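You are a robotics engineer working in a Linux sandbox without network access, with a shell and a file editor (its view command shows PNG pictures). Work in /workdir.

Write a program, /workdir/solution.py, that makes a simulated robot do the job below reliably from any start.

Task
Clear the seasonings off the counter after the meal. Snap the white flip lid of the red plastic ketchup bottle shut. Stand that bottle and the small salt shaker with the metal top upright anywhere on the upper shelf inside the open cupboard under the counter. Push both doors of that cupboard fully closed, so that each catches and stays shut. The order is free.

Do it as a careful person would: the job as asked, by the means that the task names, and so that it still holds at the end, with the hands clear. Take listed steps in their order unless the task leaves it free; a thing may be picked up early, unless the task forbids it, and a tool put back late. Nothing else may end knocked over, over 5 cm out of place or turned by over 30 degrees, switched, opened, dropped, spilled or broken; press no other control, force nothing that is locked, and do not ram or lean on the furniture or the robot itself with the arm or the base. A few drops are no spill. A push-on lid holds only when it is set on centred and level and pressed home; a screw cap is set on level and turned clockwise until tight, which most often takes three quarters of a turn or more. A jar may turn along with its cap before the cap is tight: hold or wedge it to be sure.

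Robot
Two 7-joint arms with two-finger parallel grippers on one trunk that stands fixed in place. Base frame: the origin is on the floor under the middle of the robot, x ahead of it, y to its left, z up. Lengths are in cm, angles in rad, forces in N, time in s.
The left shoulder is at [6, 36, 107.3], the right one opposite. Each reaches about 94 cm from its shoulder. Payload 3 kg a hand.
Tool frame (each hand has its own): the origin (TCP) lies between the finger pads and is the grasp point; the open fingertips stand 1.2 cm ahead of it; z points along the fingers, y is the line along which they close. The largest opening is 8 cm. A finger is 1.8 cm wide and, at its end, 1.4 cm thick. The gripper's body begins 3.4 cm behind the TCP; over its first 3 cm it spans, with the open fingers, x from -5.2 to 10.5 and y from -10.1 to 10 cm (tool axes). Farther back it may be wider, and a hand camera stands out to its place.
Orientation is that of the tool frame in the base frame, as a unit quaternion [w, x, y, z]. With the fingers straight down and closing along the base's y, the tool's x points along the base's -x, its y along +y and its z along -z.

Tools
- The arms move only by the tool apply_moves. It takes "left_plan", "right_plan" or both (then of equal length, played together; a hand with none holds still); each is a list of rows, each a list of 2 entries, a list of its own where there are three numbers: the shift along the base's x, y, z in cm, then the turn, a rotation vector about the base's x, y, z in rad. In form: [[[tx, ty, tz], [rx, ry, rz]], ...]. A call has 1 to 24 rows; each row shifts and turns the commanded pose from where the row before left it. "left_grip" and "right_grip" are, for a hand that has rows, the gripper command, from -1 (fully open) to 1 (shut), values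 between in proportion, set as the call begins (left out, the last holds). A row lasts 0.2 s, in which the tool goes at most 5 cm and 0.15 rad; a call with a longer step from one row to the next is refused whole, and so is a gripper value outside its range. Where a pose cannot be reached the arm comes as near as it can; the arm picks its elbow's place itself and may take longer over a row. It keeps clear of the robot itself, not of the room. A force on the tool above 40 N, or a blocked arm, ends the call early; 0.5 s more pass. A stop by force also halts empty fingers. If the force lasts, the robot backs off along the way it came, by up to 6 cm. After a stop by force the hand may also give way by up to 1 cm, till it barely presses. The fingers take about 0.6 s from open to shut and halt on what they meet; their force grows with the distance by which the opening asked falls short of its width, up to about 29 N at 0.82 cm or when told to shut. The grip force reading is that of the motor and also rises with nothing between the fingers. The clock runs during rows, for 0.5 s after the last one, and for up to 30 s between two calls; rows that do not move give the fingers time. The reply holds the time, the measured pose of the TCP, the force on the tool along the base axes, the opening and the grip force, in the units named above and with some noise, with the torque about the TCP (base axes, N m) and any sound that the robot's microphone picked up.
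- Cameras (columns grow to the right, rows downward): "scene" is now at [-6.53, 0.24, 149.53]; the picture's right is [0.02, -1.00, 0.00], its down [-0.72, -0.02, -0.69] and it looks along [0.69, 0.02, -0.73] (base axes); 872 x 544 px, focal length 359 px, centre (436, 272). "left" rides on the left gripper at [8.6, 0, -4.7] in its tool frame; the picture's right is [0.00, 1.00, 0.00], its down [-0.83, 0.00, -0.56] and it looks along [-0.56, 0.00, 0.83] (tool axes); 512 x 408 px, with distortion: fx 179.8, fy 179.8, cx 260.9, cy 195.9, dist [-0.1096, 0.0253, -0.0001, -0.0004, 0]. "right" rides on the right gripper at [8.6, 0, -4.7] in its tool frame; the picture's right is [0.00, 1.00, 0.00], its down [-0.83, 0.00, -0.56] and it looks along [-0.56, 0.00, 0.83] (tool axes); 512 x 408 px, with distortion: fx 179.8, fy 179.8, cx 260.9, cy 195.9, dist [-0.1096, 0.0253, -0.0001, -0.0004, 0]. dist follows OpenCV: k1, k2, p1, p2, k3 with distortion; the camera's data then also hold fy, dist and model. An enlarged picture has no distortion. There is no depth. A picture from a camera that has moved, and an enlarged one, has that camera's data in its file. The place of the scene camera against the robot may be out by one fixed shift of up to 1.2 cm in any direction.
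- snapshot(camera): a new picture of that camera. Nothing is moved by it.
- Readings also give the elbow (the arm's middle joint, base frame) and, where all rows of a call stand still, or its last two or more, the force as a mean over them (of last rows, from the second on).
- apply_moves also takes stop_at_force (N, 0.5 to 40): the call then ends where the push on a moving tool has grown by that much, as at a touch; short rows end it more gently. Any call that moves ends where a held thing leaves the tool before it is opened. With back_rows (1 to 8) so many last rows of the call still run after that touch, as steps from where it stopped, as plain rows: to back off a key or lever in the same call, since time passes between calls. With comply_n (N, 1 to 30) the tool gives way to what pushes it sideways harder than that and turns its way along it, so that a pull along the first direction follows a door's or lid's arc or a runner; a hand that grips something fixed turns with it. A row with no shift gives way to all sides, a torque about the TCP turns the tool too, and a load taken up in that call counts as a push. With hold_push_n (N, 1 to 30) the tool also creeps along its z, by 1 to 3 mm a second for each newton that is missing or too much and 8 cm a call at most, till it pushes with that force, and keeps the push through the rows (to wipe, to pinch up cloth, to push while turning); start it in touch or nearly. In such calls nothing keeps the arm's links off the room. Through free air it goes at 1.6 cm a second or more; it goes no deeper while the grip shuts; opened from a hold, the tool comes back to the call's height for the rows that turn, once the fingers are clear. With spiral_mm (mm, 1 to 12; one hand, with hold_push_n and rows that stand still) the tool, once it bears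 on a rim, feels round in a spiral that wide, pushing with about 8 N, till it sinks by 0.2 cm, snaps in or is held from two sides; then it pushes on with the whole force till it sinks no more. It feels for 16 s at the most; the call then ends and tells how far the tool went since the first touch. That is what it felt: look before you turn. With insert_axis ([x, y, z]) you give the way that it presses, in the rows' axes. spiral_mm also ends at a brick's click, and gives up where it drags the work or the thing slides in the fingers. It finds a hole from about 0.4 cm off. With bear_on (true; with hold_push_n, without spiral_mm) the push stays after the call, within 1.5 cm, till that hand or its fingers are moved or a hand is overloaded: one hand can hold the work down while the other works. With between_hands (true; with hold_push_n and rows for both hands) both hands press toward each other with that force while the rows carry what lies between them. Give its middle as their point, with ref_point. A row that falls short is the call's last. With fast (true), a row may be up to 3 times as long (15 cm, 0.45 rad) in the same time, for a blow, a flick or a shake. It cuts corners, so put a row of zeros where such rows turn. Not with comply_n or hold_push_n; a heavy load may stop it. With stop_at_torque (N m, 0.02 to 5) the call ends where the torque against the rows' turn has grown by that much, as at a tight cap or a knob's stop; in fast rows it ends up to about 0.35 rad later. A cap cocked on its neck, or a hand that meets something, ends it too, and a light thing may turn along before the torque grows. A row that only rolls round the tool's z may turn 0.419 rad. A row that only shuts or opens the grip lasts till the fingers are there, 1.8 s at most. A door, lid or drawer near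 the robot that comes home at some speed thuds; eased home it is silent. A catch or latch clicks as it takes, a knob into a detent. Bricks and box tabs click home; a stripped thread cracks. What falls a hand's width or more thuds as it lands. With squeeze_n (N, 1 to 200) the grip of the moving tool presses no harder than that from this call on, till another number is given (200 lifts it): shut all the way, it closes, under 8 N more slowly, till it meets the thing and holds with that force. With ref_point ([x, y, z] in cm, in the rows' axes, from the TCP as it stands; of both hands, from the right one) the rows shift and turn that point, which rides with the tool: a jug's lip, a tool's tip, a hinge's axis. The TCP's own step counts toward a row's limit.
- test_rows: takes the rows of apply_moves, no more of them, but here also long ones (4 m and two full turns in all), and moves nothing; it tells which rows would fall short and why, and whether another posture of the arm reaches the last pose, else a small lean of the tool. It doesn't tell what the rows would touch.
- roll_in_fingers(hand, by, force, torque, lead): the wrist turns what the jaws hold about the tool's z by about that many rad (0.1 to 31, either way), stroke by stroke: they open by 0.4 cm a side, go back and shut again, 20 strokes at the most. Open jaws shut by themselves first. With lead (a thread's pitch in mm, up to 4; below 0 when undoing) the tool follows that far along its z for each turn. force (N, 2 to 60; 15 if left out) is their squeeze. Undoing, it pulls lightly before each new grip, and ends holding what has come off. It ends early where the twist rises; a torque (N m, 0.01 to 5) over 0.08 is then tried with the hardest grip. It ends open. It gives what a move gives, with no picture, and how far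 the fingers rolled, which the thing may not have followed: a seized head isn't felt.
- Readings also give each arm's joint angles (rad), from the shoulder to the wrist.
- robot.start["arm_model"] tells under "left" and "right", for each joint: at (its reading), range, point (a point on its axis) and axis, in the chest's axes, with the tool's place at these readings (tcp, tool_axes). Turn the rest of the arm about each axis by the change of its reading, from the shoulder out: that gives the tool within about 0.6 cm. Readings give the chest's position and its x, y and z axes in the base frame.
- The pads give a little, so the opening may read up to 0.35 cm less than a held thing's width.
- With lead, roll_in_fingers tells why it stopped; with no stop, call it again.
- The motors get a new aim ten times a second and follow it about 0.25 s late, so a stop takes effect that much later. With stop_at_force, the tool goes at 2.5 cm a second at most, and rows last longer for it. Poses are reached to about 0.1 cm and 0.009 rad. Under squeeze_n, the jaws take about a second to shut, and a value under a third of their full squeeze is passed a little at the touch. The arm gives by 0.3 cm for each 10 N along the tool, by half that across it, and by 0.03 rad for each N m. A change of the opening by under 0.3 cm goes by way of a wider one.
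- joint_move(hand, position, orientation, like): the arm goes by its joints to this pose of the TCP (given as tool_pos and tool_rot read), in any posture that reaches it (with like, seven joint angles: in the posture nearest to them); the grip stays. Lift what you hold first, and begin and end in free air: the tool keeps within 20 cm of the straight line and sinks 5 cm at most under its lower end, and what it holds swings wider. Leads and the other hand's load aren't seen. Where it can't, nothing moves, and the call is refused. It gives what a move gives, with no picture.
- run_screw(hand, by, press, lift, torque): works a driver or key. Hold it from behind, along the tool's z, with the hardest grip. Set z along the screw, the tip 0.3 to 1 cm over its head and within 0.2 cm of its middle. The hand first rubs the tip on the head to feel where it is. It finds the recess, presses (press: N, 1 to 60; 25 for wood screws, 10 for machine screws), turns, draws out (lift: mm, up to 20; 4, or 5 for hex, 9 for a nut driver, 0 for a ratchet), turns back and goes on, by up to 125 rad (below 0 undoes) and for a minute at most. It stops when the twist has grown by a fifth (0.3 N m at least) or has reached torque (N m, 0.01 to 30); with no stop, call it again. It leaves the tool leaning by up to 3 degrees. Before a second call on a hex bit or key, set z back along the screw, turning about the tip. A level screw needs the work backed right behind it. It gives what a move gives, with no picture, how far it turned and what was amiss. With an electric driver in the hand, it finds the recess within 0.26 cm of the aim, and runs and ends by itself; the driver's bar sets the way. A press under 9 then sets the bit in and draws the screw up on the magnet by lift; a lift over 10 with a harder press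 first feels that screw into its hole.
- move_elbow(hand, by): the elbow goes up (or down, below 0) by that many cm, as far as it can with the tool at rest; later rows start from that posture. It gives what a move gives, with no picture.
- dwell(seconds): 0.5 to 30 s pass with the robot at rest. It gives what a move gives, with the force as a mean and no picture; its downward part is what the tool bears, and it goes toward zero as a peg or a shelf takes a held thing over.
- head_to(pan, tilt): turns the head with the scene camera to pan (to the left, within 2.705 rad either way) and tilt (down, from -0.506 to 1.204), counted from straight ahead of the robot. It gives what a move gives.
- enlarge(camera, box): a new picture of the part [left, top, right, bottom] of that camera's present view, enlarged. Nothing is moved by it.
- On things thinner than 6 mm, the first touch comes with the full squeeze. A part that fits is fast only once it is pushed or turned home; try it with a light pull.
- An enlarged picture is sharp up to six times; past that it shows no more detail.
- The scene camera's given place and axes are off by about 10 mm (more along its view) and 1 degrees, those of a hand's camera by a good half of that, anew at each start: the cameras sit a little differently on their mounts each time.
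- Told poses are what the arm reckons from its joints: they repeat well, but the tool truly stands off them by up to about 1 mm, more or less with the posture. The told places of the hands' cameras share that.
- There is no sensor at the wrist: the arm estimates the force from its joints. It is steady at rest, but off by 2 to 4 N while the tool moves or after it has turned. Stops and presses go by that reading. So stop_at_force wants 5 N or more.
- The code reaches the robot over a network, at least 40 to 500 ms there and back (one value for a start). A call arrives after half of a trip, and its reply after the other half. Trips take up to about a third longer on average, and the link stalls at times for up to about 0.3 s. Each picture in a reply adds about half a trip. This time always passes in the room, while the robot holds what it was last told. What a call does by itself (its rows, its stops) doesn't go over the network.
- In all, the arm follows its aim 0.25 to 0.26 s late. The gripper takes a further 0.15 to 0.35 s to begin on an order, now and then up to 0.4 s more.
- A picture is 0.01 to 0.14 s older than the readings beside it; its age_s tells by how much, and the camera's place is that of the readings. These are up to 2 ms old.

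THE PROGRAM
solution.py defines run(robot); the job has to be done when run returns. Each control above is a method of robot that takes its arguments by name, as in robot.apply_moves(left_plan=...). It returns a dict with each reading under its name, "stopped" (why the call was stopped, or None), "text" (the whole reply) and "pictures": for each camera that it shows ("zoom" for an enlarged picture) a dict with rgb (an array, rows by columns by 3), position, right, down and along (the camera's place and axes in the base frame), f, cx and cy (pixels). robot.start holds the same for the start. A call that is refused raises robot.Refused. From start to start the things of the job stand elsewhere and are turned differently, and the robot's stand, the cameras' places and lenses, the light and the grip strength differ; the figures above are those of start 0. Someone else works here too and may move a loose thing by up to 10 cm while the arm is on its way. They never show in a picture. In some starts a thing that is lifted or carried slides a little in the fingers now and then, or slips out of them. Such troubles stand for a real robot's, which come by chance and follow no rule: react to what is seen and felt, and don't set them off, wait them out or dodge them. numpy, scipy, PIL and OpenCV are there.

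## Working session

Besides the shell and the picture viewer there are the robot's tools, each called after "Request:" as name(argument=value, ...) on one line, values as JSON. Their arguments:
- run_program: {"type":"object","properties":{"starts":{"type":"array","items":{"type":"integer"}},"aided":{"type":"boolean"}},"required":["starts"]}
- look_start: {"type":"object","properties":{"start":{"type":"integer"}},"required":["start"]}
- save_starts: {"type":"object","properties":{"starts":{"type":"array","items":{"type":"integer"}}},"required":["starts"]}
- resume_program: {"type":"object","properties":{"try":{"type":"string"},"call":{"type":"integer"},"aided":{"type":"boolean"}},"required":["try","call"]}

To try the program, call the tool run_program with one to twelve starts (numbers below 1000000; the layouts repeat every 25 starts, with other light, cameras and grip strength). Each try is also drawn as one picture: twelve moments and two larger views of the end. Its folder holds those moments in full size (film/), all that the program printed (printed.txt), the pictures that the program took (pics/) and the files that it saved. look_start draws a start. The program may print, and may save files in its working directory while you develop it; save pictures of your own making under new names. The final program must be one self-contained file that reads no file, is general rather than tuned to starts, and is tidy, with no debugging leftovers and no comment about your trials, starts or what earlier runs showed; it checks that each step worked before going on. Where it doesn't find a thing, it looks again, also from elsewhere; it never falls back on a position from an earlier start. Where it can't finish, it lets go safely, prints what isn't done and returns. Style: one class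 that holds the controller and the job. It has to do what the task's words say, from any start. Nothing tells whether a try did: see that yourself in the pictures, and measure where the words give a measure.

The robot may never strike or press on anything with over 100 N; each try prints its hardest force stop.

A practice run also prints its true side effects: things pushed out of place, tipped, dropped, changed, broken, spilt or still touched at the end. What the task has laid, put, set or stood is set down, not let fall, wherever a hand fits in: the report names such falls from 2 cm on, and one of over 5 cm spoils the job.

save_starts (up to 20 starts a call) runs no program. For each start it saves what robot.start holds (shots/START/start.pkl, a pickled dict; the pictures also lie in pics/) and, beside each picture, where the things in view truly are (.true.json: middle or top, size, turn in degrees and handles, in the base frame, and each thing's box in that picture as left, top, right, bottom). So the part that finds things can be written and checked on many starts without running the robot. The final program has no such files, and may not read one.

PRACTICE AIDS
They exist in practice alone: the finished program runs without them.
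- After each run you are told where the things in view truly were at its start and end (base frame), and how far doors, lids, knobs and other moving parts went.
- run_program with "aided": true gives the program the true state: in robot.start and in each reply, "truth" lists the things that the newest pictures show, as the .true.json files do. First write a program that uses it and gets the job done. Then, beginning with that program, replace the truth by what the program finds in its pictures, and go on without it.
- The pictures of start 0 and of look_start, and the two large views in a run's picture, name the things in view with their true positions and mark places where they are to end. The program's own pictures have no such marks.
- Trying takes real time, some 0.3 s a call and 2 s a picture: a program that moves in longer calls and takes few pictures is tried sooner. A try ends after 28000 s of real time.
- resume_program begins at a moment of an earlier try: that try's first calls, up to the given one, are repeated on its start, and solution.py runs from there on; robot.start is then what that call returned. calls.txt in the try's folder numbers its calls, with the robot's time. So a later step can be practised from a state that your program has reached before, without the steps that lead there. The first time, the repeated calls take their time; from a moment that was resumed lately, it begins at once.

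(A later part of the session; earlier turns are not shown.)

```bash
cd /workdir && cat src/30_vision.py src/34_things.py
```

```text
# ------------------------------------------------------------------ pictures
def make_view(camera, picture, balls, fault):
    """A picture with its camera's data; balls (x, y, z, radius) cover the parts of the robot that may hide things."""
    u, _, vt = np.linalg.svd(np.array([picture["right"], picture["down"], picture["along"]], float).T)
    rgb = np.ascontiguousarray(picture["rgb"][..., :3])
    view = SimpleNamespace(camera=camera, picture=picture, balls=balls, rgb=rgb, size=np.array(rgb.shape[1::-1]),
                           told=(np.array(picture["position"], float), u @ vt), f=picture["f"], made={},
                           centre=np.array([picture["cx"], picture["cy"]]), bend=list(picture.get("dist", (0, 0)))[:2])
    remount(view, fault)
    rows, columns = np.mgrid[2:rgb.shape[0] + 2:4, 2:rgb.shape[1] + 2:4]
    ways = rays(view, np.stack([columns, rows], -1))
    toward = balls[:, :3] - view.pos
    outside = (toward ** 2).sum(1) - balls[:, 3] ** 2
    hidden = (ways @ toward[outside > 4].T > np.sqrt(outside[outside > 4])).any(2)
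    if camera in HANDS:
        hidden |= ways @ view.axes[:, 1] > 0.8 * (ways @ view.axes[:, 2])
    view.clear = cv2.resize(1 - hidden.astype(np.float32), None, fx=4, fy=4)[:rgb.shape[0], :rgb.shape[1]]
    return view


def remount(view, fault):
    """Corrects the place of a view's camera by a shift and a turn in the camera's own axes."""
    pos, axes = view.told
    view.pos, view.axes = pos + axes @ fault[:3], axes @ Rotation.from_rotvec(fault[3:]).as_matrix()


def project(view, points):
    """The pixels of points; those behind the camera land far outside the picture."""
    local = (np.asarray(points, np.float32) - view.pos.astype(np.float32)) @ view.axes.astype(np.float32)
    flat = local[..., :2] / np.maximum(local[..., 2:], 1e-2)
    if any(view.bend):
        r2 = np.minimum((flat ** 2).sum(-1, keepdims=True), 9)
        flat = flat * (1 + r2 * (view.bend[0] + view.bend[1] * r2))
    return (flat * view.f + view.centre).astype(np.float32)


def rays(view, pixels):
    flat = bent = (np.asarray(pixels, float) - view.centre) / view.f
    for _ in range(20 if any(view.bend) else 0):
        r2 = (flat ** 2).sum(-1, keepdims=True)
        flat = (flat + bent / (1 + r2 * (view.bend[0] + view.bend[1] * r2))) / 2
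    return unit(np.concatenate([flat, np.ones(flat.shape[:-1] + (1,))], -1)) @ view.axes.T


def on_level(view, points, level):
    """Where the lines of sight through the points meet a level plane."""
    way = points - view.pos
    return view.pos + way * ((level - view.pos[2]) / np.minimum(way[..., 2:], -1e-3))


def sample(image, pixels):
    """The image's values at any array of pixels; zero outside."""
    flat = np.clip(pixels.reshape(-1, 2), -9, 9999).astype(np.float32)
    padded = np.resize(flat, (len(flat) // 1024 + 1, 1024, 2))
    values = cv2.remap(image, padded, None, cv2.INTER_LINEAR, borderMode=cv2.BORDER_CONSTANT)
    return values.reshape((-1,) + image.shape[2:])[:len(flat)].reshape(pixels.shape[:-1] + image.shape[2:])


def layer(view, make, *options):
    """An image derived from a view, made once."""
    if (make, options) not in view.made:
        view.made[make, options] = make(view, *options)
    return view.made[make, options]


def tones(view, blur):
    """Brightness and two colour axes on a log scale, so that steps in them do not depend on the light."""
    red, green, blue = np.log(cv2.GaussianBlur(view.rgb.astype(np.float32), (0, 0), blur) + 12).transpose(2, 0, 1)
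    return np.dstack([(red + green + blue) / 3, red - green, (red + green) / 2 - blue])


def slopes(view, blur):
    """The structure tensor (xx, xy, yy) of the tones, scaled to the height of a step."""
    across, down = (cv2.Sobel(layer(view, tones, blur), cv2.CV_32F, *order) * (np.hypot(blur, 0.8) * 2.5 / 8)
                    for order in ((1, 0), (0, 1)))
    return np.dstack([(across * across).sum(2), (across * down).sum(2), (down * down).sum(2)])


def edge_nearness(view, width):
    """For twelve directions, how near each pixel is to an edge that runs that way, less what is usual there."""
    xx, xy, yy = cv2.GaussianBlur(layer(view, slopes, 1.0), (0, 0), 1.0).transpose(2, 0, 1)
    strength, normal = np.sqrt(np.hypot(xx - yy, 2 * xy)), np.arctan2(2 * xy, xx - yy) / 2
    edges = cv2.Canny(*((1000 * strength * f(normal)).astype(np.int16) for f in (np.cos, np.sin)), 60, 110, L2gradient=True)
    maps = []
    for direction in np.arange(12) * np.pi / 12:
        along = (edges > 0) & (np.abs(np.cos(normal - direction)) < 0.2)
        near = np.exp(-0.5 * (cv2.distanceTransform(np.uint8(~along), cv2.DIST_L2, 3) / width) ** 2)
        maps.append((near - cv2.blur(near, (int(12 * width) | 1,) * 2)) * view.clear)
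    return np.stack(maps)


def near_edges(view, points, tangents):
    """A tolerant measure of how well the picture shows edges through the points along the tangents."""
    maps = layer(view, edge_nearness, view.f * (0.014 if view.camera in HANDS else 0.016))
    pixels = project(view, points)
    way = project(view, points + tangents) - pixels
    direction = np.round(np.arctan2(way[..., 1], way[..., 0]) * 12 / np.pi).astype(int) % 12
    index = np.clip(pixels, 0, view.size - 1).astype(int)
    return maps[direction, index[..., 1], index[..., 0]] * np.all(np.abs(pixels - index) < 1, -1)


def on_edges(view, points, tangents, blur):
    """How clearly (0 to 1) the picture shows edges exactly through the points along the tangents."""
    pixels = project(view, points)
    way = project(view, points + 0.2 * tangents) - pixels
    x, y = np.moveaxis(way / (np.linalg.norm(way, axis=-1, keepdims=True) + 1e-6), -1, 0)
    xx, xy, yy = np.moveaxis(sample(layer(view, slopes, blur), pixels), -1, 0)
    across, along = (np.sqrt(np.maximum(v, 0)) for v in (xx * y * y - 2 * xy * x * y + yy * x * x,
                                                       xx * x * x + 2 * xy * x * y + yy * y * y))
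    step = np.maximum(across - 1.5 * along, 0)
    return step / (step + 0.2) * sample(view.clear, pixels)


def climb(rate, start, spread, rng, rounds=8, count=160):
    """The values near start that rate best, and their rating (cross-entropy search)."""
    best, spread = np.array(start, float), np.array(spread, float)
    for _ in range(rounds):
        trials = best + spread * np.vstack([np.zeros(len(best)), rng.normal(size=(count, len(best)))])
        ratings = rate(trials)
        order = np.argsort(-ratings)
        best, spread = trials[order[0]], 0.4 * spread + 0.5 * trials[order[:count // 10]].std(0)
    return best, ratings[order[0]]


def lattice(frame, xs, ys, level):
    """Points in rows and columns on a level plane, given in a frame."""
    return placed(frame, np.stack([*np.meshgrid(xs, ys, indexing="ij"), np.full((len(xs), len(ys)), level)], -1))


def find_pads(views):
    """The pixels of the open fingers' black pads, which stay dark in all these views of one hand; None if unsure."""
    brightest = cv2.GaussianBlur(np.max([view.rgb.mean(2) for view in views], 0), (0, 0), 0.7)
    found = []
    for pad in PADS:
        u, v = project(views[0], views[0].pos + views[0].axes @ pad).astype(int)
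        area = brightest[v - 45:v + 46, u - 55:u + 56]
        dark = np.uint8(area < 0.6 * np.percentile(area, 3) + 0.4 * np.percentile(area, 40))
        count, _, stats, middles = cv2.connectedComponentsWithStats(cv2.morphologyEx(dark, cv2.MORPH_OPEN, np.ones((7, 7))))
        blobs = [n for n in range(1, count) if 600 < stats[n, 4] < 2600 and stats[n, 2:4].max() < 66]
        if len(blobs) != 1:
            return None
        found.append(middles[blobs[0]] + [u - 55, v - 45])
    return np.array(found)


def match_grain(views, kitchen):
    """Pairs of views and their pixels that show the same grain on the counter."""
    half, slack = 20, 28
    spots = lattice(kitchen, np.arange(-7, 45, 0.1), np.arange(-40, 40, 0.1), COUNTER)
    grains, shown, pairs = [], [], []
    for view in views:
        pixels = project(view, spots)
        flat = sample(layer(view, tones, 0.5)[..., 0], pixels)
        grains.append(np.clip(cv2.GaussianBlur(flat, (0, 0), 1) - cv2.GaussianBlur(flat, (0, 0), 4), -0.04, 0.04))
        shown.append(cv2.erode(sample(view.clear, pixels), np.ones((2 * half, 2 * half))) > 0.9)
    middles = (range(half + slack, size - half - slack, 40) for size in spots.shape[:2])
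    for (i, j), u, v in itertools.product(itertools.combinations(range(len(views)), 2), *middles):
        if shown[i][u, v] and shown[j][u, v] and np.linalg.norm(views[i].pos - views[j].pos) > 3:
            patch, area = (grains[n][u - r:u + r + 1, v - r:v + r + 1] for n, r in ((i, half), (j, half + slack)))
            match = cv2.matchTemplate(area, patch, cv2.TM_CCOEFF_NORMED)
            _, best, _, (b, a) = cv2.minMaxLoc(match)
            if best > max(0.4, 1.4 * cv2.circle(match, (b, a), 5, 0, -1).max()):
                pairs.append((i, j, *project(views[i], spots[u, v]),
                              *project(views[j], spots[u + a - slack, v + b - slack])))
    pairs = np.reshape(pairs, (-1, 6))
    return pairs[:, :2].astype(int), pairs[:, 2:].reshape(-1, 2, 2)


def calibrate(views, kitchen):
    """How each hand's camera sits off its told place, from the counter's grain and the pads in its views."""
    which, pixels = match_grain(views, kitchen)
    hands = sorted({view.camera for view in views})
    wide = [[view for view in views if view.camera == hand and view.bend[0]] for hand in hands]
    pads = [find_pads(some) for some in wide]
    usual = np.tile([0.5, 0.5, 1, 0.01, 0.01, 0.01], len(hands))

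    def misses(faults, tolerance):
        points, off = np.zeros((len(which), 2, 3)), []
        for n, view in enumerate(views):
            remount(view, faults.reshape(-1, 6)[hands.index(view.camera)])
            points[which == n] = on_level(view, view.pos + rays(view, pixels[which == n]), COUNTER)
        for (view, *_), found in zip(wide, pads):
            if found is not None:
                toward = PADS @ view.told[1].T + view.told[0] - view.pos
                off.append(np.cross(rays(view, found), toward).ravel() / 0.08)
        apart = np.diff(points[..., :2], axis=1).ravel()
        apart *= tolerance / np.hypot(tolerance, apart) / 0.1 * np.sqrt(60 / max(len(which), 60))
        return np.concatenate([apart, *off, faults / usual])

    faults = 0 * usual
    for tolerance in (1.0, 0.2):
        faults = least_squares(misses, faults, x_scale=usual, args=(tolerance,)).x
    return dict(zip(hands, faults.reshape(-1, 6)))


# ------------------------------------------------------------------ seeing the cupboard
def in_frames(frames, points):
    """Points (or rows of them) given in many frames (rows of x, y, yaw), in the base frame."""
    return points @ rot_z(frames[:, 2]).transpose(0, 2, 1) + frames[:, None] * [1, 1, 0]


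def under_counter(view, frames, points):
    """Whether the counter hides the points (one row for each kitchen frame)."""
    inward = heading(frames[:, 2])[:, None]
    depths = [((on_level(view, points, level) - frames[:, None]) * inward).sum(2) for level in (COUNTER, 88.1)]
    return (np.maximum(*depths) > COUNTER_EDGE - 0.3) & (view.pos[2] > COUNTER)


def rate_counter_edge(views, frames, measure, span=90):
    along = np.arange(-span, span + 1, 3.0)
    points = in_frames(frames, np.stack([np.full(len(along), COUNTER_EDGE), along, np.full(len(along), COUNTER)], 1))
    return sum(measure(view, points, heading(frames[:, 2] + np.pi / 2)[:, None]).sum(1) for view in views)


def rate_door(views, frames, side, angles, measure, depths):
    """How well the views show a door's top, free and bottom edges, taken at these depths behind its face."""
    out, up = np.arange(3, DOOR_WIDTH, 3.0), np.arange(DOOR_FOOT + 3, DOOR_TOP, 6.0)
    outline = np.array([(-side * r, DOOR_TOP, 1, 0, 0) for r in out] + [(-side * r, DOOR_FOOT, 1, 0, 1) for r in out[::3]]
                       + [(-side * DOOR_WIDTH, z, 0, 1, 0) for z in up])
    doors = np.c_[in_frames(frames, np.array([[0, side * HINGE, 0]]))[:, 0, :2], frames[:, 2] - side * angles]
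    tangents = in_frames(doors * [0, 0, 1], np.c_[np.zeros(len(outline)), outline[:, 2:4]])
    total = np.zeros(len(frames))
    for depth in depths:
        points = in_frames(doors, np.c_[np.full(len(outline), depth), outline[:, :2]])
        for view in views:
            shown = ~under_counter(view, frames, points)
            if len(depths) > 1:
                facing = (((view.pos - points[:, 0]) * heading(doors[:, 2])).sum(1) > 0) == (depth > 0)
                end_on = ((view.pos - points[:, -1]) * tangents[:, 0]).sum(1) * side < 0
                shown &= facing[:, None] | (outline[:, 1] == DOOR_TOP) | (end_on[:, None] & (outline[:, 3] == 1))
            total += (measure(view, points, tangents) * shown).sum(1)
    return total


def find_cupboard(views, rng):
    """A rough kitchen frame and the doors' angles from any views of them; None if nothing fits clearly."""
    def rate(rows):
        return (rate_counter_edge(views, rows[:, :3], near_edges)
                + sum(rate_door(views, rows[:, :3], side, rows[:, column], near_edges, [1.0])
                      for column, side in ((3, 1), (4, -1))))

    yaws, distances = np.radians(np.arange(-120, 121, 1.5)), np.arange(25, 125, 1.5)
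    yaw, distance = grid(yaws, distances)
    lines = np.c_[heading(yaw)[:, :2] * distance[:, None], yaw]
    rating = rate_counter_edge(views, lines, near_edges).reshape(len(yaws), -1)
    peaks = np.flatnonzero(rating == ndimage.maximum_filter(rating, 5))
    found = []
    for line in lines[peaks[np.argsort(-rating.flat[peaks])[:5]]]:
        shifts, angles = np.arange(-80, 81, 2.0), np.radians(np.arange(3, 109, 3))
        frames = line + np.outer(shifts, heading(line[2] + np.pi / 2))
        left, right = (rate_door(views, np.repeat(frames, len(angles), 0), side, np.tile(angles, len(shifts)),
                                 near_edges, [1.0]).reshape(len(shifts), -1) for side in (1, -1))
        i = np.argmax(left.max(1) + right.max(1))
        start = [*frames[i], angles[left[i].argmax()], angles[right[i].argmax()]]
        found.append(climb(rate, start, [1, 1, 0.015, 0.03, 0.03], rng, 5))
    best, rating = max(found, key=lambda pair: pair[1])
    rival = max([other for row, other in found if np.linalg.norm(row[:2] - best[:2]) > 8], default=0)
    return best if rating > max(85, 1.15 * rival) else None


def fit_cupboard(views, start, spread, rng):
    """The kitchen frame and the doors' angles near start that fit the views' edges exactly."""
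    for blur, scale in ((2.5, 1.0), (1.0, 0.35)):
        def measure(view, points, tangents, blur=blur):
            return on_edges(view, points, tangents, blur)

        def rate(rows, measure=measure):
            return (rate_counter_edge(views, rows[:, :3], measure)
                    + sum(rate_door(views, rows[:, :3], side, rows[:, column], measure, [0, DOOR_THICK])
                          for column, side in ((3, 1), (4, -1))))

        start, _ = climb(rate, start, np.multiply(spread, scale), rng, 8, 300)
    return start


def find_door(views, kitchen, side):
    """How far a door stands open."""
    def rate(angles, measure, depths):
        return rate_door(views, np.tile(kitchen, (len(angles), 1)), side, angles, measure, depths)

    angles = np.radians(np.arange(0, 112.0))
    angles = np.maximum(angles[np.argmax(rate(angles, near_edges, [1.0]))] + np.radians(np.arange(-4, 4, 0.2)), 0)
    return angles[np.argmax(rate(angles, lambda *edges: on_edges(*edges, 1.0), [0, DOOR_THICK]))]


# ------------------------------------------------------------------ seeing the things
def make_shape(profile, rims, step, cores=()):
    """An upright shape. Rows of its profile and rims hold height, two half widths and roundness (2 for an ellipse);
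    a rim's row also tells whether it is a top (1), a bottom (-1) or a band. Its cores (height and three half
    axes) are ellipsoids inside the thing, which hide what lies behind them."""
    profile = np.array(profile, float)
    z = np.arange(profile[0, 0] + step / 2, profile[-1, 0], step)
    below, here, above = (np.stack([np.interp(z + off, profile[:, 0], column) for column in profile.T], 1)
                          for off in (-0.05, 0, 0.05))
    return SimpleNamespace(sides=np.c_[here[:, :3], (above - below)[:, 1:3] / 0.1, here[:, 3]], rims=rims, cores=cores)


def make_cylinder(radius, low, high, rims, cores=()):
    return make_shape([(z, radius, radius, 2) for z in (low, high)],
                      [(z, r, r, 2, end) for z, r, end in rims], min(0.7, (high - low) / 2), cores)


BOTTLE_BODY = make_shape([(0.3, 2.35, 3.85, 1.55), (1, 2.43, 3.95, 1.55), (4.7, 2.43, 3.97, 1.55),
                          (7.3, 2.15, 3.55, 1.55), (10.3, 2.45, 3.97, 1.55), (12.6, 2.45, 3.97, 1.55),
                          (14, 2.22, 3.5, 1.6), (15, 1.98, 2.98, 1.7), (16, 1.9, 2.47, 1.8), (17.4, 1.7, 1.75, 2)],
                         [(0.2, 2.27, 3.78, 1.55, -1)], 0.9,
                         [(19.2, 2.1, 2.1, 1.3), (11.8, 2.3, 3.75, 4)])
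BOTTLE_CAP = make_cylinder(1.95, 18.05, 19.5, [(18.05, 1.95, -1), (19.5, 1.95, 1)], [(14.5, 1.9, 2.9, 3.5)])
BOTTLE_LID = make_cylinder(1.93, -0.1, 0.85, [(-0.1, 1.93, -1), (0.85, 1.93, 1)])
SHAKER_BODY = make_cylinder(1.8, 0.2, 5.2, [(0.1, 1.78, -1), (3.25, 1.6, 0), (5.2, 1.6, 1)], [(7.5, 1.7, 1.7, 1.3)])
SHAKER_CAP = make_cylinder(1.6, 6.8, 8.1, [(6.8, 1.58, -1), (7.95, 1.58, 1), (8.65, 0.85, 1)])
SHAPES = {"bottle": (BOTTLE_BODY, BOTTLE_CAP), "shaker": (SHAKER_BODY, SHAKER_CAP)}


def section(a, b, normal, roundness):
    """The point at which a section with half widths a and b faces that way, and how far out it lies."""
    cos, sin = a * np.cos(normal), b * np.sin(normal)
    reach = (np.abs(cos) ** roundness + np.abs(sin) ** roundness) ** (1 / roundness)
    return (a * np.sign(cos) * (np.abs(cos) / reach) ** (roundness - 1),
            b * np.sign(sin) * (np.abs(sin) / reach) ** (roundness - 1), reach)


def outline(view, shape, origins, axes):
    """Points, tangents and outward directions of a shape's edges in each pose, and which of them face the view."""
    eye = np.einsum("nji,nj->ni", axes, view.pos - origins)[:, None]
    away, toward = np.hypot(eye[..., 0], eye[..., 1]), bearing(eye)
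    z, a, b, slope_a, slope_b, roundness = np.repeat(shape.sides, 2, 0).T
    side = np.tile([1, -1], len(shape.sides))
    normal = toward + side * np.pi / 2
    for _ in range(2):
        slope = slope_a * np.cos(normal) ** 2 + slope_b * np.sin(normal) ** 2
        cos = (section(a, b, normal, roundness)[2] + slope * (eye[..., 2] - z)) / away
        normal = toward + side * np.arccos(np.clip(cos, -1, 1))
    points = np.stack([*section(a, b, normal, roundness)[:2], z + 0 * normal], -1)
    outward = heading(normal) - slope[..., None] * UP
    parts = [(points, unit(np.cross(outward, points - eye)), outward, np.abs(cos) < 0.9)]
    for z, a, b, roundness, end in shape.rims:
        normal = toward + np.linspace(-np.pi, np.pi, int(5 * (a + b)), endpoint=False)
        x, y, reach = section(a, b, normal, roundness)
        shown = (away * np.cos(normal - toward) > reach) | (end * (eye[..., 2] - z) > 0)
        parts.append((np.stack([x, y, z + 0 * x], -1), heading(normal + np.pi / 2), heading(normal) + end * UP, shown))
    points, tangents, outward, shown = (np.concatenate(part, 1) for part in zip(*parts))
    for height, *size in shape.cores:
        start, sight = (points - height * UP) / size, unit((eye - points) / size)
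        ahead = -(start * sight).sum(2)
        shown &= (ahead < 0) | ((start ** 2).sum(2) - ahead ** 2 > 1)
    across = unit(np.cross(tangents, points - eye))
    outward, back = across * np.sign((across * outward).sum(2, keepdims=True)), axes.transpose(0, 2, 1)
    return origins[:, None] + points @ back, tangents @ back, outward @ back, shown


def redness(view, blur):
    return np.clip((layer(view, tones, blur)[..., 1] - 0.5) / 0.3, 0, 1) * view.clear


def contrast(view, blur):
    """How much more the brightness varies about each pixel than in its surroundings."""
    bright = layer(view, tones, 0.5)[..., 0]
    spread = cv2.GaussianBlur(bright ** 2, (0, 0), blur) - cv2.GaussianBlur(bright, (0, 0), blur) ** 2
    spread = np.minimum(np.sqrt(np.abs(spread)) / 0.15, 1)
    return (spread - cv2.blur(spread, (int(20 * blur),) * 2)) * view.clear


def blur_for(view, size, place):
    """The blur in pixels that stands for a size at that place, in coarse steps."""
    return max(0.8, 1.3 ** round(math.log(size * view.f / np.linalg.norm(place - view.pos), 1.3)))


def rate_shape(views, shape, origins, axes, detail):
    """The evidence in the views for a shape in each pose, and the number of its points that they can show."""
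    evidence, count = np.zeros((2, len(origins)))
    for view in views:
        points, tangents, outward, shown = outline(view, shape, origins, axes)
        blur = blur_for(view, detail, np.median(points[:, 0], 0))
        step = max(0.5, 3 * detail)
        fit = on_edges(view, points, tangents, blur) - on_edges(view, points + step * outward, tangents, blur) / 2
        if shape is BOTTLE_BODY:
            inner, outer = (sample(layer(view, redness, blur), project(view, points + off * outward)) for off in (-step, step))
            fit = (fit + inner - outer) / 2
        weight = shown * sample(view.clear, project(view, points))
        evidence += (fit * shown - 0.1 * weight).sum(1)
        count += weight.sum(1)
    return evidence, count


def rate_thing(name, views, rows, level, lying, detail):
    poses = thing_poses(name, rows, level, lying)
    return sum(np.array(rate_shape(views, shape, *poses, detail)) for shape in SHAPES[name])


def fit_thing(thing, views, rng, pull=0.0):
    """The thing in the pose near its own that fits the views best, with the evidence for it; pull holds it back."""
    def rate(rows, detail):
        return rate_thing(thing.name, views, rows, thing.level, thing.lying, detail)

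    row, turning = thing.row, 0.3 if thing.lying else 0.8 * (thing.name == "bottle")
    for detail, spread in ((0.1, 0.25),) if pull else ((0.25, 0.4), (0.1, 0.15)):
        row, _ = climb(lambda rows, detail=detail: rate(rows, detail)[0] - pull * (rows - thing.row) ** 2 @ [1, 1, 10],
                       row, spread * np.array([1, 1, turning]), rng, 4, 60)
    fitted = make_thing(thing.name, row, thing.level, thing.lying)
    (fitted.evidence,), (count,) = rate(row[None], 0.1)
    fitted.fit = fitted.evidence / max(count, 30)
    return fitted


def find_thing(name, views, places, lying, rng):
    """The thing, standing or lying at one of the places, in the pose that fits the views best."""
    red, level = name == "bottle", places[0, 2]
    yaws = np.arange(0, 2 * np.pi, 0.2) if lying else np.arange(4 if red else 1) * np.pi / 4
    rows = np.c_[np.repeat(places[:, :2], len(yaws), 0), np.tile(yaws, len(places))]
    feet, axes = thing_poses(name, rows, level, lying)
    marks = feet[:, None] + axes[:, None, :, 2] * np.array([1.5, 6, 12, 14, 16] if red else [1, 5, 7.5, 8.5])[:, None]
    salience = sum(sample(layer(view, redness if red else contrast, blur_for(view, 0.6, places.mean(0))),
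                          project(view, marks)).sum(1) for view in views)
    rows = rows[np.argsort(-salience)[:2500]]
    rating, found = rate_thing(name, views, rows, level, lying, 0.3)[0], []
    for _ in range(4):
        row = rows[np.argmax(rating)]
        rating[np.linalg.norm(rows - row, axis=1) < 2] = -np.inf
        found.append(fit_thing(make_thing(name, row, level, lying), views, rng))
    return max(found, key=lambda thing: thing.evidence)


def find_lid(bottle, views):
    """The standing bottle with its yaw toward the lid's hinge, and with whether the lid stands open."""
    yaws, angles = grid(bottle.yaw + np.array([0, np.pi]), np.radians([0, 30, 50, 70, 85, 100]))
    lid = rot_z(yaws) @ rot_y(angles)
    middles = bottle.foot + rot_z(yaws) @ [2, 0, LID_PIVOT] - 2 * lid[:, :, 0]
    best = np.argmax(rate_shape(views, BOTTLE_LID, middles, lid, 0.15)[0])
    return make_thing("bottle", [*bottle.row[:2], yaws[best]], bottle.level, lid_open=bool(angles[best]))
```

```bash
cd /workdir && cat src/36_clutter.py src/40_job.py
```

```text
# ------------------------------------------------------------------ seeing what else is in the way
def in_sight(eyes, points, screens):
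    """Whether the lines from the points to the eyes pass the screens (blocks) by."""
    lines = points[..., None, :] + (eyes - points)[..., None, :] * np.linspace(0, 1, 20)[:, None] ** 1.5
    return distance_to(screens, lines.reshape(-1, 20, 3).astype(np.float32), np.zeros(20)).reshape(lines.shape[:-2]) > 0.7


def bare_surface(view, spots, screens):
    """Which spots (in rows from a front edge inward) a view shows, and which of them it shows bare."""
    pixels = project(view, spots)
    shown = ndimage.minimum_filter((sample(view.clear, pixels) > 0.9) & in_sight(view.pos, spots, screens), 5)
    flat = cv2.medianBlur(sample(layer(view, tones, 0.8), pixels), 5)
    inward, across = (ndimage.gaussian_filter(flat, (1.3, 1.3, 0), order) for order in ((1, 0, 0), (0, 1, 0)))
    middle = shown & (np.linalg.norm(spots - spots.mean(1, keepdims=True), axis=2) < 32)
    for values in (flat, inward):
        values -= np.ma.median(np.ma.masked_where(np.dstack([~middle] * 3), values), 1).filled(0)[:, None]
    shown &= middle.sum(1, keepdims=True) > 30
    even = ((inward ** 2 + across ** 2).sum(2) < 0.035 ** 2) & (((flat / [0.45, 0.15, 0.2]) ** 2).sum(2) < 1)
    reached = ndimage.grey_opening(even | ~shown, 7)
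    for row in range(1, len(reached)):
        reached[row] &= ndimage.maximum_filter1d(reached[row - 1], 3)
    return shown, shown & reached


def find_clutter(views, kitchen, level, screens, things):
    """A function for the distance from all places on the counter or the shelf that the views do not show bare."""
    edge, width, height, overhang = SURFACES[level]
    spots = lattice(kitchen, np.arange(edge + 1.5, 52, 0.5), np.arange(-width, width, 0.5), level)
    screens = screens + [b for thing in things for b in thing_blocks(thing)]
    shown, bare = np.sum([bare_surface(view, spots, screens) for view in views], 0)
    taken = bare <= 0.4 * shown
    for thing in things:
        taken &= np.linalg.norm(spots - thing.foot, axis=2) > THINGS[thing.name].radius + np.where(shown > 1, 3.5, 9)
    apart = np.float32(ndimage.distance_transform_edt(~np.pad(ndimage.grey_opening(taken, 4), 40)) / 2 - overhang)
    corner, axes = np.float32(spots[0, 0]), np.float32(rot_z(kitchen[2]))

    def distances(points):
        x, y, z = np.moveaxis((points - corner) @ axes, -1, 0)
        across = apart.flat[np.ravel_multi_index([(2 * v + 40.5).astype(int) for v in (x, y)], apart.shape, mode="clip")]
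        return np.hypot(np.maximum(across, 0), np.maximum(np.abs(z - height / 2) - height / 2, 0))

    return distances


# ------------------------------------------------------------------ the job
class Job:
    """The controller and the job. A step that goes wrong raises RuntimeError and is tried anew."""

    def __init__(self, robot):
        self.robot, self.now = robot, robot.start
        self.rng = np.random.default_rng(0)
        self.mount = {}                 # hand: how its camera sits off the told place
        self.kitchen = None             # the kitchen's frame
        self.door = {}                  # door: how far it is open
        self.clutter = {}               # level: a block for whatever else is on it
        self.where = {}                 # name: a thing whose pose is known
        self.lost = {}                  # name: a thing that has to be looked for, as it was last known
        self.load = dict.fromkeys(HANDS)
        self.parked = set()
        self.clicked = self.snapped = False
        self.surveyed = self.doors_seen = False

    # ---------------------------------------------------------- readings and plain moves
    def joints(self, hand):
        return np.array(self.now[hand + "_joint angles"])

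    def pose(self, hand):
        axes = Rotation.from_quat(np.roll(self.now[hand + "_tool_rot"], -1)).as_matrix()
        return np.array(self.now[hand + "_tool_pos"]), axes

    def gap(self, hand):
        return self.now[hand + "_finger_gap"]

    def command(self, control, **arguments):
        self.now = getattr(self.robot, control)(**arguments)
        self.clicked |= "click" in str(self.now.get("heard"))
        return self.now["stopped"]

    def grip(self, hand, shut):
        if (self.gap(hand) > 0.2) if shut else (self.gap(hand) < 7.8):
            self.command("apply_moves", **{hand + "_plan": [[[0, 0, 0], [0, 0, 0]]], hand + "_grip": 1 if shut else -1})

    def lead(self, hand, poses, pace=1.5, **options):
        """Leads the tool straight from pose to pose, by pace cm a row. Tells whether something stopped it."""
        rows, (pos, axes) = [], self.pose(hand)
        for next_pos, next_axes in poses:
            shift, twist = next_pos - pos, Rotation.from_matrix(next_axes @ axes.T).as_rotvec()
            count = int(max(np.linalg.norm(shift) / pace, np.linalg.norm(twist) / 0.06)) + 1
            rows += [[(shift / count).tolist(), (twist / count).tolist()]] * count
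            pos, axes = next_pos, next_axes
        self.parked.discard(hand)
        for first in range(0, len(rows), 24):
            if self.command("apply_moves", **{hand + "_plan": rows[first:first + 24]}, **options):
                return True
        return False

    def slide(self, hand, poses, pace=1.5):
        """Leads the tool through free air, and checks that it arrives."""
        if self.lead(hand, poses, pace) or np.linalg.norm(self.pose(hand)[0] - poses[-1][0]) > 0.8:
            raise RuntimeError(f"the {hand} hand did not arrive ({self.now['stopped']})")

    def swing_arm(self, hand, q, splits=2):
        pos, axes = tool_poses(hand, q)
        try:
            stopped = self.command("joint_move", hand=hand, position=pos[0].tolist(), like=q.tolist(),
                                   orientation=np.roll(Rotation.from_matrix(axes[0]).as_quat(), 1).tolist())
        except self.robot.Refused as refusal:
            if not splits:
                raise RuntimeError(f"the {hand} arm refused a move ({refusal})") from None
            self.swing_arm(hand, (self.joints(hand) + q) / 2, splits - 1)
            self.swing_arm(hand, q, splits - 1)
        else:
            if stopped:
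                raise RuntimeError(f"the {hand} arm was stopped ({stopped})")

    def follow(self, hand, route):
        self.parked.discard(hand)
        for a, b in zip(route, route[1:]):
            for q in np.linspace(a, b, int(np.abs(b - a).max() / (0.6 if self.load[hand] else 1.0)) + 2)[1:]:
                self.swing_arm(hand, q)
                if self.load[hand]:
                    self.check_hold(hand)

    # ---------------------------------------------------------- planning
    def blocks(self, hand=None, without=(), door=None):
        """All that an arm has to keep clear of; with no hand named, the other arm is left out."""
        blocks = OWN_BLOCKS + [block(self.kitchen, *spans) for spans in FURNITURE] + list(self.clutter.values())
        for name, angle in {**self.door, **(door or {})}.items():
            if name not in without:
                blocks += door_blocks(self.kitchen, DOORS[name], angle)
        for name, thing in self.where.items():
            if name not in without:
                blocks += thing_blocks(thing)
        blocks += [block(self.kitchen, *ROOM_OVER[thing.level]) for name, thing in self.lost.items() if name not in without]
        if hand:
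            centres, radii = arm_balls(OTHER[hand], self.joints(OTHER[hand]), OPEN_HAND)
            blocks += [[*centre, 0, 0, 0, 0, radius + 3] for centre, radius in zip(centres[0], radii)]
        return blocks

    def hand_balls(self, hand):
        if self.load[hand]:
            return self.load[hand].balls
        return np.vstack([HAND_BALLS, finger_balls(self.gap(hand))])

    def go_to_any(self, hand, goals, merits):
        """Takes the arm to the best of the goal postures that a route leads to, and tells which that is."""
        start, load = self.joints(hand), self.load[hand]
        blocks, balls = self.blocks(hand), self.hand_balls(hand)
        worth = np.where(clearance(hand, goals, blocks, balls) > 0, merits, -np.inf)
        worth -= 0.25 * np.linalg.norm(goals - start, axis=1)
        for _ in range(min(6, np.isfinite(worth).sum())):
            best = int(np.argmax(worth))
            route = find_route(hand, start, goals[best], blocks, balls, self.rng, load and load.up)
            if route:
                self.follow(hand, route)
                return best
            worth = worth - 1.5 * (np.linalg.norm(goals - goals[best], axis=1) < 0.8)
            worth[best] = -np.inf
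        raise RuntimeError(f"no route for the {hand} arm")

    def park(self, hand):
        """Folds an arm up, away from the work."""
        if hand in self.parked:
            return
        q1, q2, q4 = grid(np.linspace(-1.6, 1.6, 17), [-0.7, -0.4], [1.6, 2.0])
        q = np.stack([q1, q2, 0 * q1, q4, 0 * q1, np.full(len(q1), 1.5), np.zeros(len(q1))], 1)
        tool = tool_poses(hand, q)[0]
        away = np.linalg.norm(tool - placed(self.kitchen, [-10, 0, 110]), axis=1)
        apart = np.linalg.norm(tool - SHOULDER[OTHER[hand]], axis=1)
        room = np.minimum(clearance(hand, q, self.blocks(hand), OPEN_HAND), 6)
        self.go_to_any(hand, q, room + np.minimum(away, 75) / 8 + np.minimum(apart, 80) / 8)
        self.parked.add(hand)

    def best_ways(self, make_plan, low, high, hands=HANDS):
        """The better hand for a stroke, and its ways to make it; None if neither hand can."""
        found = {hand: search(hand, make_plan, low, high, self.rng) for hand in hands}
        merit = {hand: ways.merit[0] - 0.4 * (hand in self.parked) for hand, ways in found.items() if len(ways.q)}
        hand = max(merit, key=merit.get, default=None)
        return hand, found.get(hand)

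    def begin(self, hand, ways, shut):
        """Takes a hand to the start of one of its strokes, and gives that stroke."""
        self.park(OTHER[hand])
        self.grip(hand, shut)
        return picked(ways, self.go_to_any(hand, ways.q[:, 0], ways.merit))
```

```bash
cd /workdir && cat src/42_look.py
```

```text
    # ---------------------------------------------------------- looking
    def view_of(self, camera, picture):
        balls = []
        for hand in HANDS:
            centres, radii = arm_balls(hand, self.joints(hand), np.vstack([HAND_BALLS, finger_outline(self.gap(hand))]))
            balls.append(np.c_[centres[0], radii + (camera != hand)])
        return make_view(camera, picture, np.vstack(balls), self.mount.get(camera, np.zeros(6)))

    def take(self, camera):
        return self.view_of(camera, self.robot.snapshot(camera=camera)["pictures"][camera])

    def zoom(self, view, points):
        """An enlarged picture of the part of the present view that holds the points."""
        pixels = project(view, points)
        low, high = pixels.min(0), pixels.max(0)
        half = np.clip(((high - low) / view.size).max(), 1 / 6, 0.8) * view.size / 2
        middle = np.clip((low + high) / 2, half, view.size - half)
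        reply = self.robot.enlarge(camera=view.camera, box=[int(v) for v in (*(middle - half), *(middle + half))])
        return self.view_of(view.camera, reply["pictures"]["zoom"])

    def screens(self):
        """The parts of the kitchen that may hide the shelf."""
        return ([block(self.kitchen, *FURNITURE[n]) for n in (0, 1, 3, 4)]
                + [door_blocks(self.kitchen, DOORS[name], angle)[0] for name, angle in self.door.items()])

    def look_at(self, sights, elevations, distance, earlier=(), hands=HANDS):
        """A picture of the sights (points), from another side than the earlier views if that can be done."""
        target, scene = sights.mean(0), (self.blocks(), OPEN_HAND)
        screens = self.screens() + [b for thing in self.where.values() for b in thing_blocks(thing)]

        def make_plan(azimuth, elevation, away, roll, nod):
            sight = tool_axes(self.kitchen[2] + azimuth, elevation, roll)
            eyes, camera = target - away[:, None] * sight[:, :, 2], sight @ turn(-nod, 1, 2)
            x, y, z = np.moveaxis((sights - eyes[:, None]) @ camera, 2, 0)
            shown = in_sight(eyes[:, None], sights, screens) & (np.abs(x) < 1.3 * z) & (-z < y) & (y < 0.4 * z)
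            bonus = 8 * shown.mean(1) - 3 * np.abs(away / distance - 1)
            if earlier:
                alike = sight[:, :, 2] @ unit(target - np.array([view.pos for view in earlier])).T
                bonus += 5 * np.minimum(np.arccos(np.minimum(alike.max(1), 1)) - 0.8, 0)
            for view in earlier if len(hands) == 1 else ():
                bonus -= np.maximum(camera[:, :, 0] @ view.axes[:, 0] - 0.3, 0) * (view.camera in hands)
            axes = camera @ CAMERA_AXES.T
            return SimpleNamespace(pos=(eyes - axes @ CAMERA_AT)[:, None], axes=axes[:, None], scenes=[scene], key=0,
                                   bonus=np.maximum(bonus - 8, 0.5 - FAR))

        hand, ways = self.best_ways(make_plan, [-2, elevations[0], 0.7 * distance, -np.pi, 0.05],
                                    [2, elevations[1], 1.7 * distance, np.pi, 0.35], hands)
        if not hand:
            raise RuntimeError("no hand can bring its camera into place")
        self.begin(hand, ways, shut=False)
        return self.take(hand)

    def look_round(self):
        """Finds the cupboard roughly, turning the head and the wrists if the first pictures do not show it."""
        views = [self.view_of(camera, picture) for camera, picture in self.robot.start["pictures"].items()]
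        for pan in (0.7, -0.7, 0.0, None):
            found = find_cupboard(views, self.rng)
            if found is not None:
                self.kitchen, self.door = found[:3], dict(zip(DOORS, found[3:]))
                return
            if pan is not None:
                with suppress(self.robot.Refused):
                    self.command("head_to", pan=pan, tilt=0.8)
                for hand in HANDS:
                    self.lead(hand, [(self.pose(hand)[0], tool_axes(pan, 1.35, 0))])
                views += [self.take(camera) for camera in ("scene", *HANDS)]
        raise RuntimeError("the cupboard is not in sight")

    def survey(self):
        """Measures the cameras' mounts and the cupboard, and finds the things and what else is in the way."""
        if self.kitchen is None:
            self.look_round()
        self.where, self.lost = {}, {}
        self.clutter = {COUNTER: block(self.kitchen, *ROOM_OVER[COUNTER]), SHELF: block(self.kitchen, *DOOR_ROOM)}
        sights, views = lattice(self.kitchen, [2, 26], [-30, 0, 30], COUNTER + 2).reshape(-1, 3), []
        for hand in sorted(HANDS, key=lambda hand: -np.linalg.norm(SHOULDER[hand] - sights.mean(0))):
            for _ in range(3):
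                views.append(self.look_at(sights, (0.6, 1.45), 50, views, [hand]))
        self.mount = calibrate(views, self.kitchen)
        views = [make_view(view.camera, view.picture, view.balls, self.mount[view.camera]) for view in views]
        found = fit_cupboard(views, [*self.kitchen, *self.door.values()], [1.5, 1.5, 0.02, 0.05, 0.05], self.rng)
        self.kitchen, self.door = found[:3], dict(zip(DOORS, found[3:]))
        self.clutter = {level: block(self.kitchen, *ROOM_OVER[level]) for level in SURFACES}
        for name in THINGS:
            self.seek(make_thing(name, [*sights.mean(0)[:2], 0], COUNTER), views)
        self.clutter[COUNTER] = find_clutter(views, self.kitchen, COUNTER, [], self.where.values())
        sights, views = lattice(self.kitchen, [7, 17], np.arange(-35, 16, 10), SHELF + 1).reshape(-1, 3), []
        for _ in range(3):
            views.append(self.look_at(sights, (0.5, 0.95), 42, views))
        self.clutter[SHELF] = find_clutter(views, self.kitchen, SHELF, self.screens(), [])
        self.surveyed = self.doors_seen = True

    def seek(self, last, views=()):
        """Looks for a thing on its level, each time from a new side, till a fresh picture bears its pose out."""
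        name, level, kind, views = last.name, last.level, THINGS[last.name], list(views)
        edge, width = SURFACES[level][:2]
        places = lattice(self.kitchen, np.arange(edge, 50, 0.7), np.arange(-width, width, 0.7), level).reshape(-1, 3)
        if self.surveyed:
            places = places[self.free_space(places, name) > 0]
        found = None
        for looks in range(8):
            if len(views) > 1:
                found = max((find_thing(name, views, places, lying, self.rng) for lying in (False, True)),
                            key=lambda thing: thing.evidence)
            likely = found if found and found.fit > kind.least_fit / 2 else last
            sights = likely.foot + np.outer([0.15, 0.5, 1], likely.axes[:, 2] * kind.height)
            views.append(self.look_at(sights, (0.8, 1.3) if likely.lying and level == COUNTER else (0.45, 1.0),
                                      28 + kind.height / 2, views[len(views) - 2 * looks:]))
            margin = 4.5 if likely is found else 16
            views.append(self.zoom(views[-1], (sights[:, None] + margin * CORNERS).reshape(-1, 3)))
            if likely is found and fit_thing(found, views[-1:], self.rng, pull=8).fit > 1.5 * kind.least_fit:
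                found = fit_thing(found, views, self.rng)
                if name == "bottle" and not found.lying:
                    found = find_lid(found, views)
                    self.snapped &= not found.lid_open
                found.vouched = np.linalg.norm(found.foot - last.foot) < 0.6
                self.where[name] = found
                return
        raise RuntimeError(f"the {name} is not in sight")

    def find_again(self, name):
        for hand in HANDS:
            self.retreat(hand)
        self.seek(self.lost[name])
        del self.lost[name]

    @contextmanager
    def handling(self, name):
        """If something goes wrong in here, the thing is no longer known to be where it was."""
        try:
            yield
        except RuntimeError:
            self.lost[name] = self.where.pop(name)
            raise

    def confirm(self, hand, name):
        """Checks from where the hand is that a thing is as it should be."""
        thing, views = self.where[name], [self.take(hand)]
        here = rival = fit_thing(thing, views, self.rng, pull=8)
        if name == "bottle":
            near = np.arange(-10, 10, 0.7)
            rival = find_thing(name, views, lattice(thing.row, near, near, thing.level).reshape(-1, 3), thing.lying, self.rng)
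        moved = np.linalg.norm(rival.foot - thing.foot) > 1.5 and here.evidence < 0.7 * rival.evidence
        with self.handling(name):
            if moved or here.fit < THINGS[name].least_fit and not thing.vouched:
                raise RuntimeError(f"the {name} is not seen where it should be")

    def check_doors(self):
        """Looks how far the doors stand open."""
        sights = np.vstack([placed(door_frame(self.kitchen, DOORS[name], angle),
                                   [[-1.5, -DOORS[name] * (DOOR_WIDTH + 1), z] for z in (55, 80)])
                            for name, angle in self.door.items()])
        views = []
        for _ in range(2):
            views.append(self.look_at(sights, (0.2, 0.9), 50, views))
        for name, side in DOORS.items():
            angle = find_door(views, self.kitchen, side)
            self.door[name] = angle * (angle > AJAR)
        self.doors_seen = True
```

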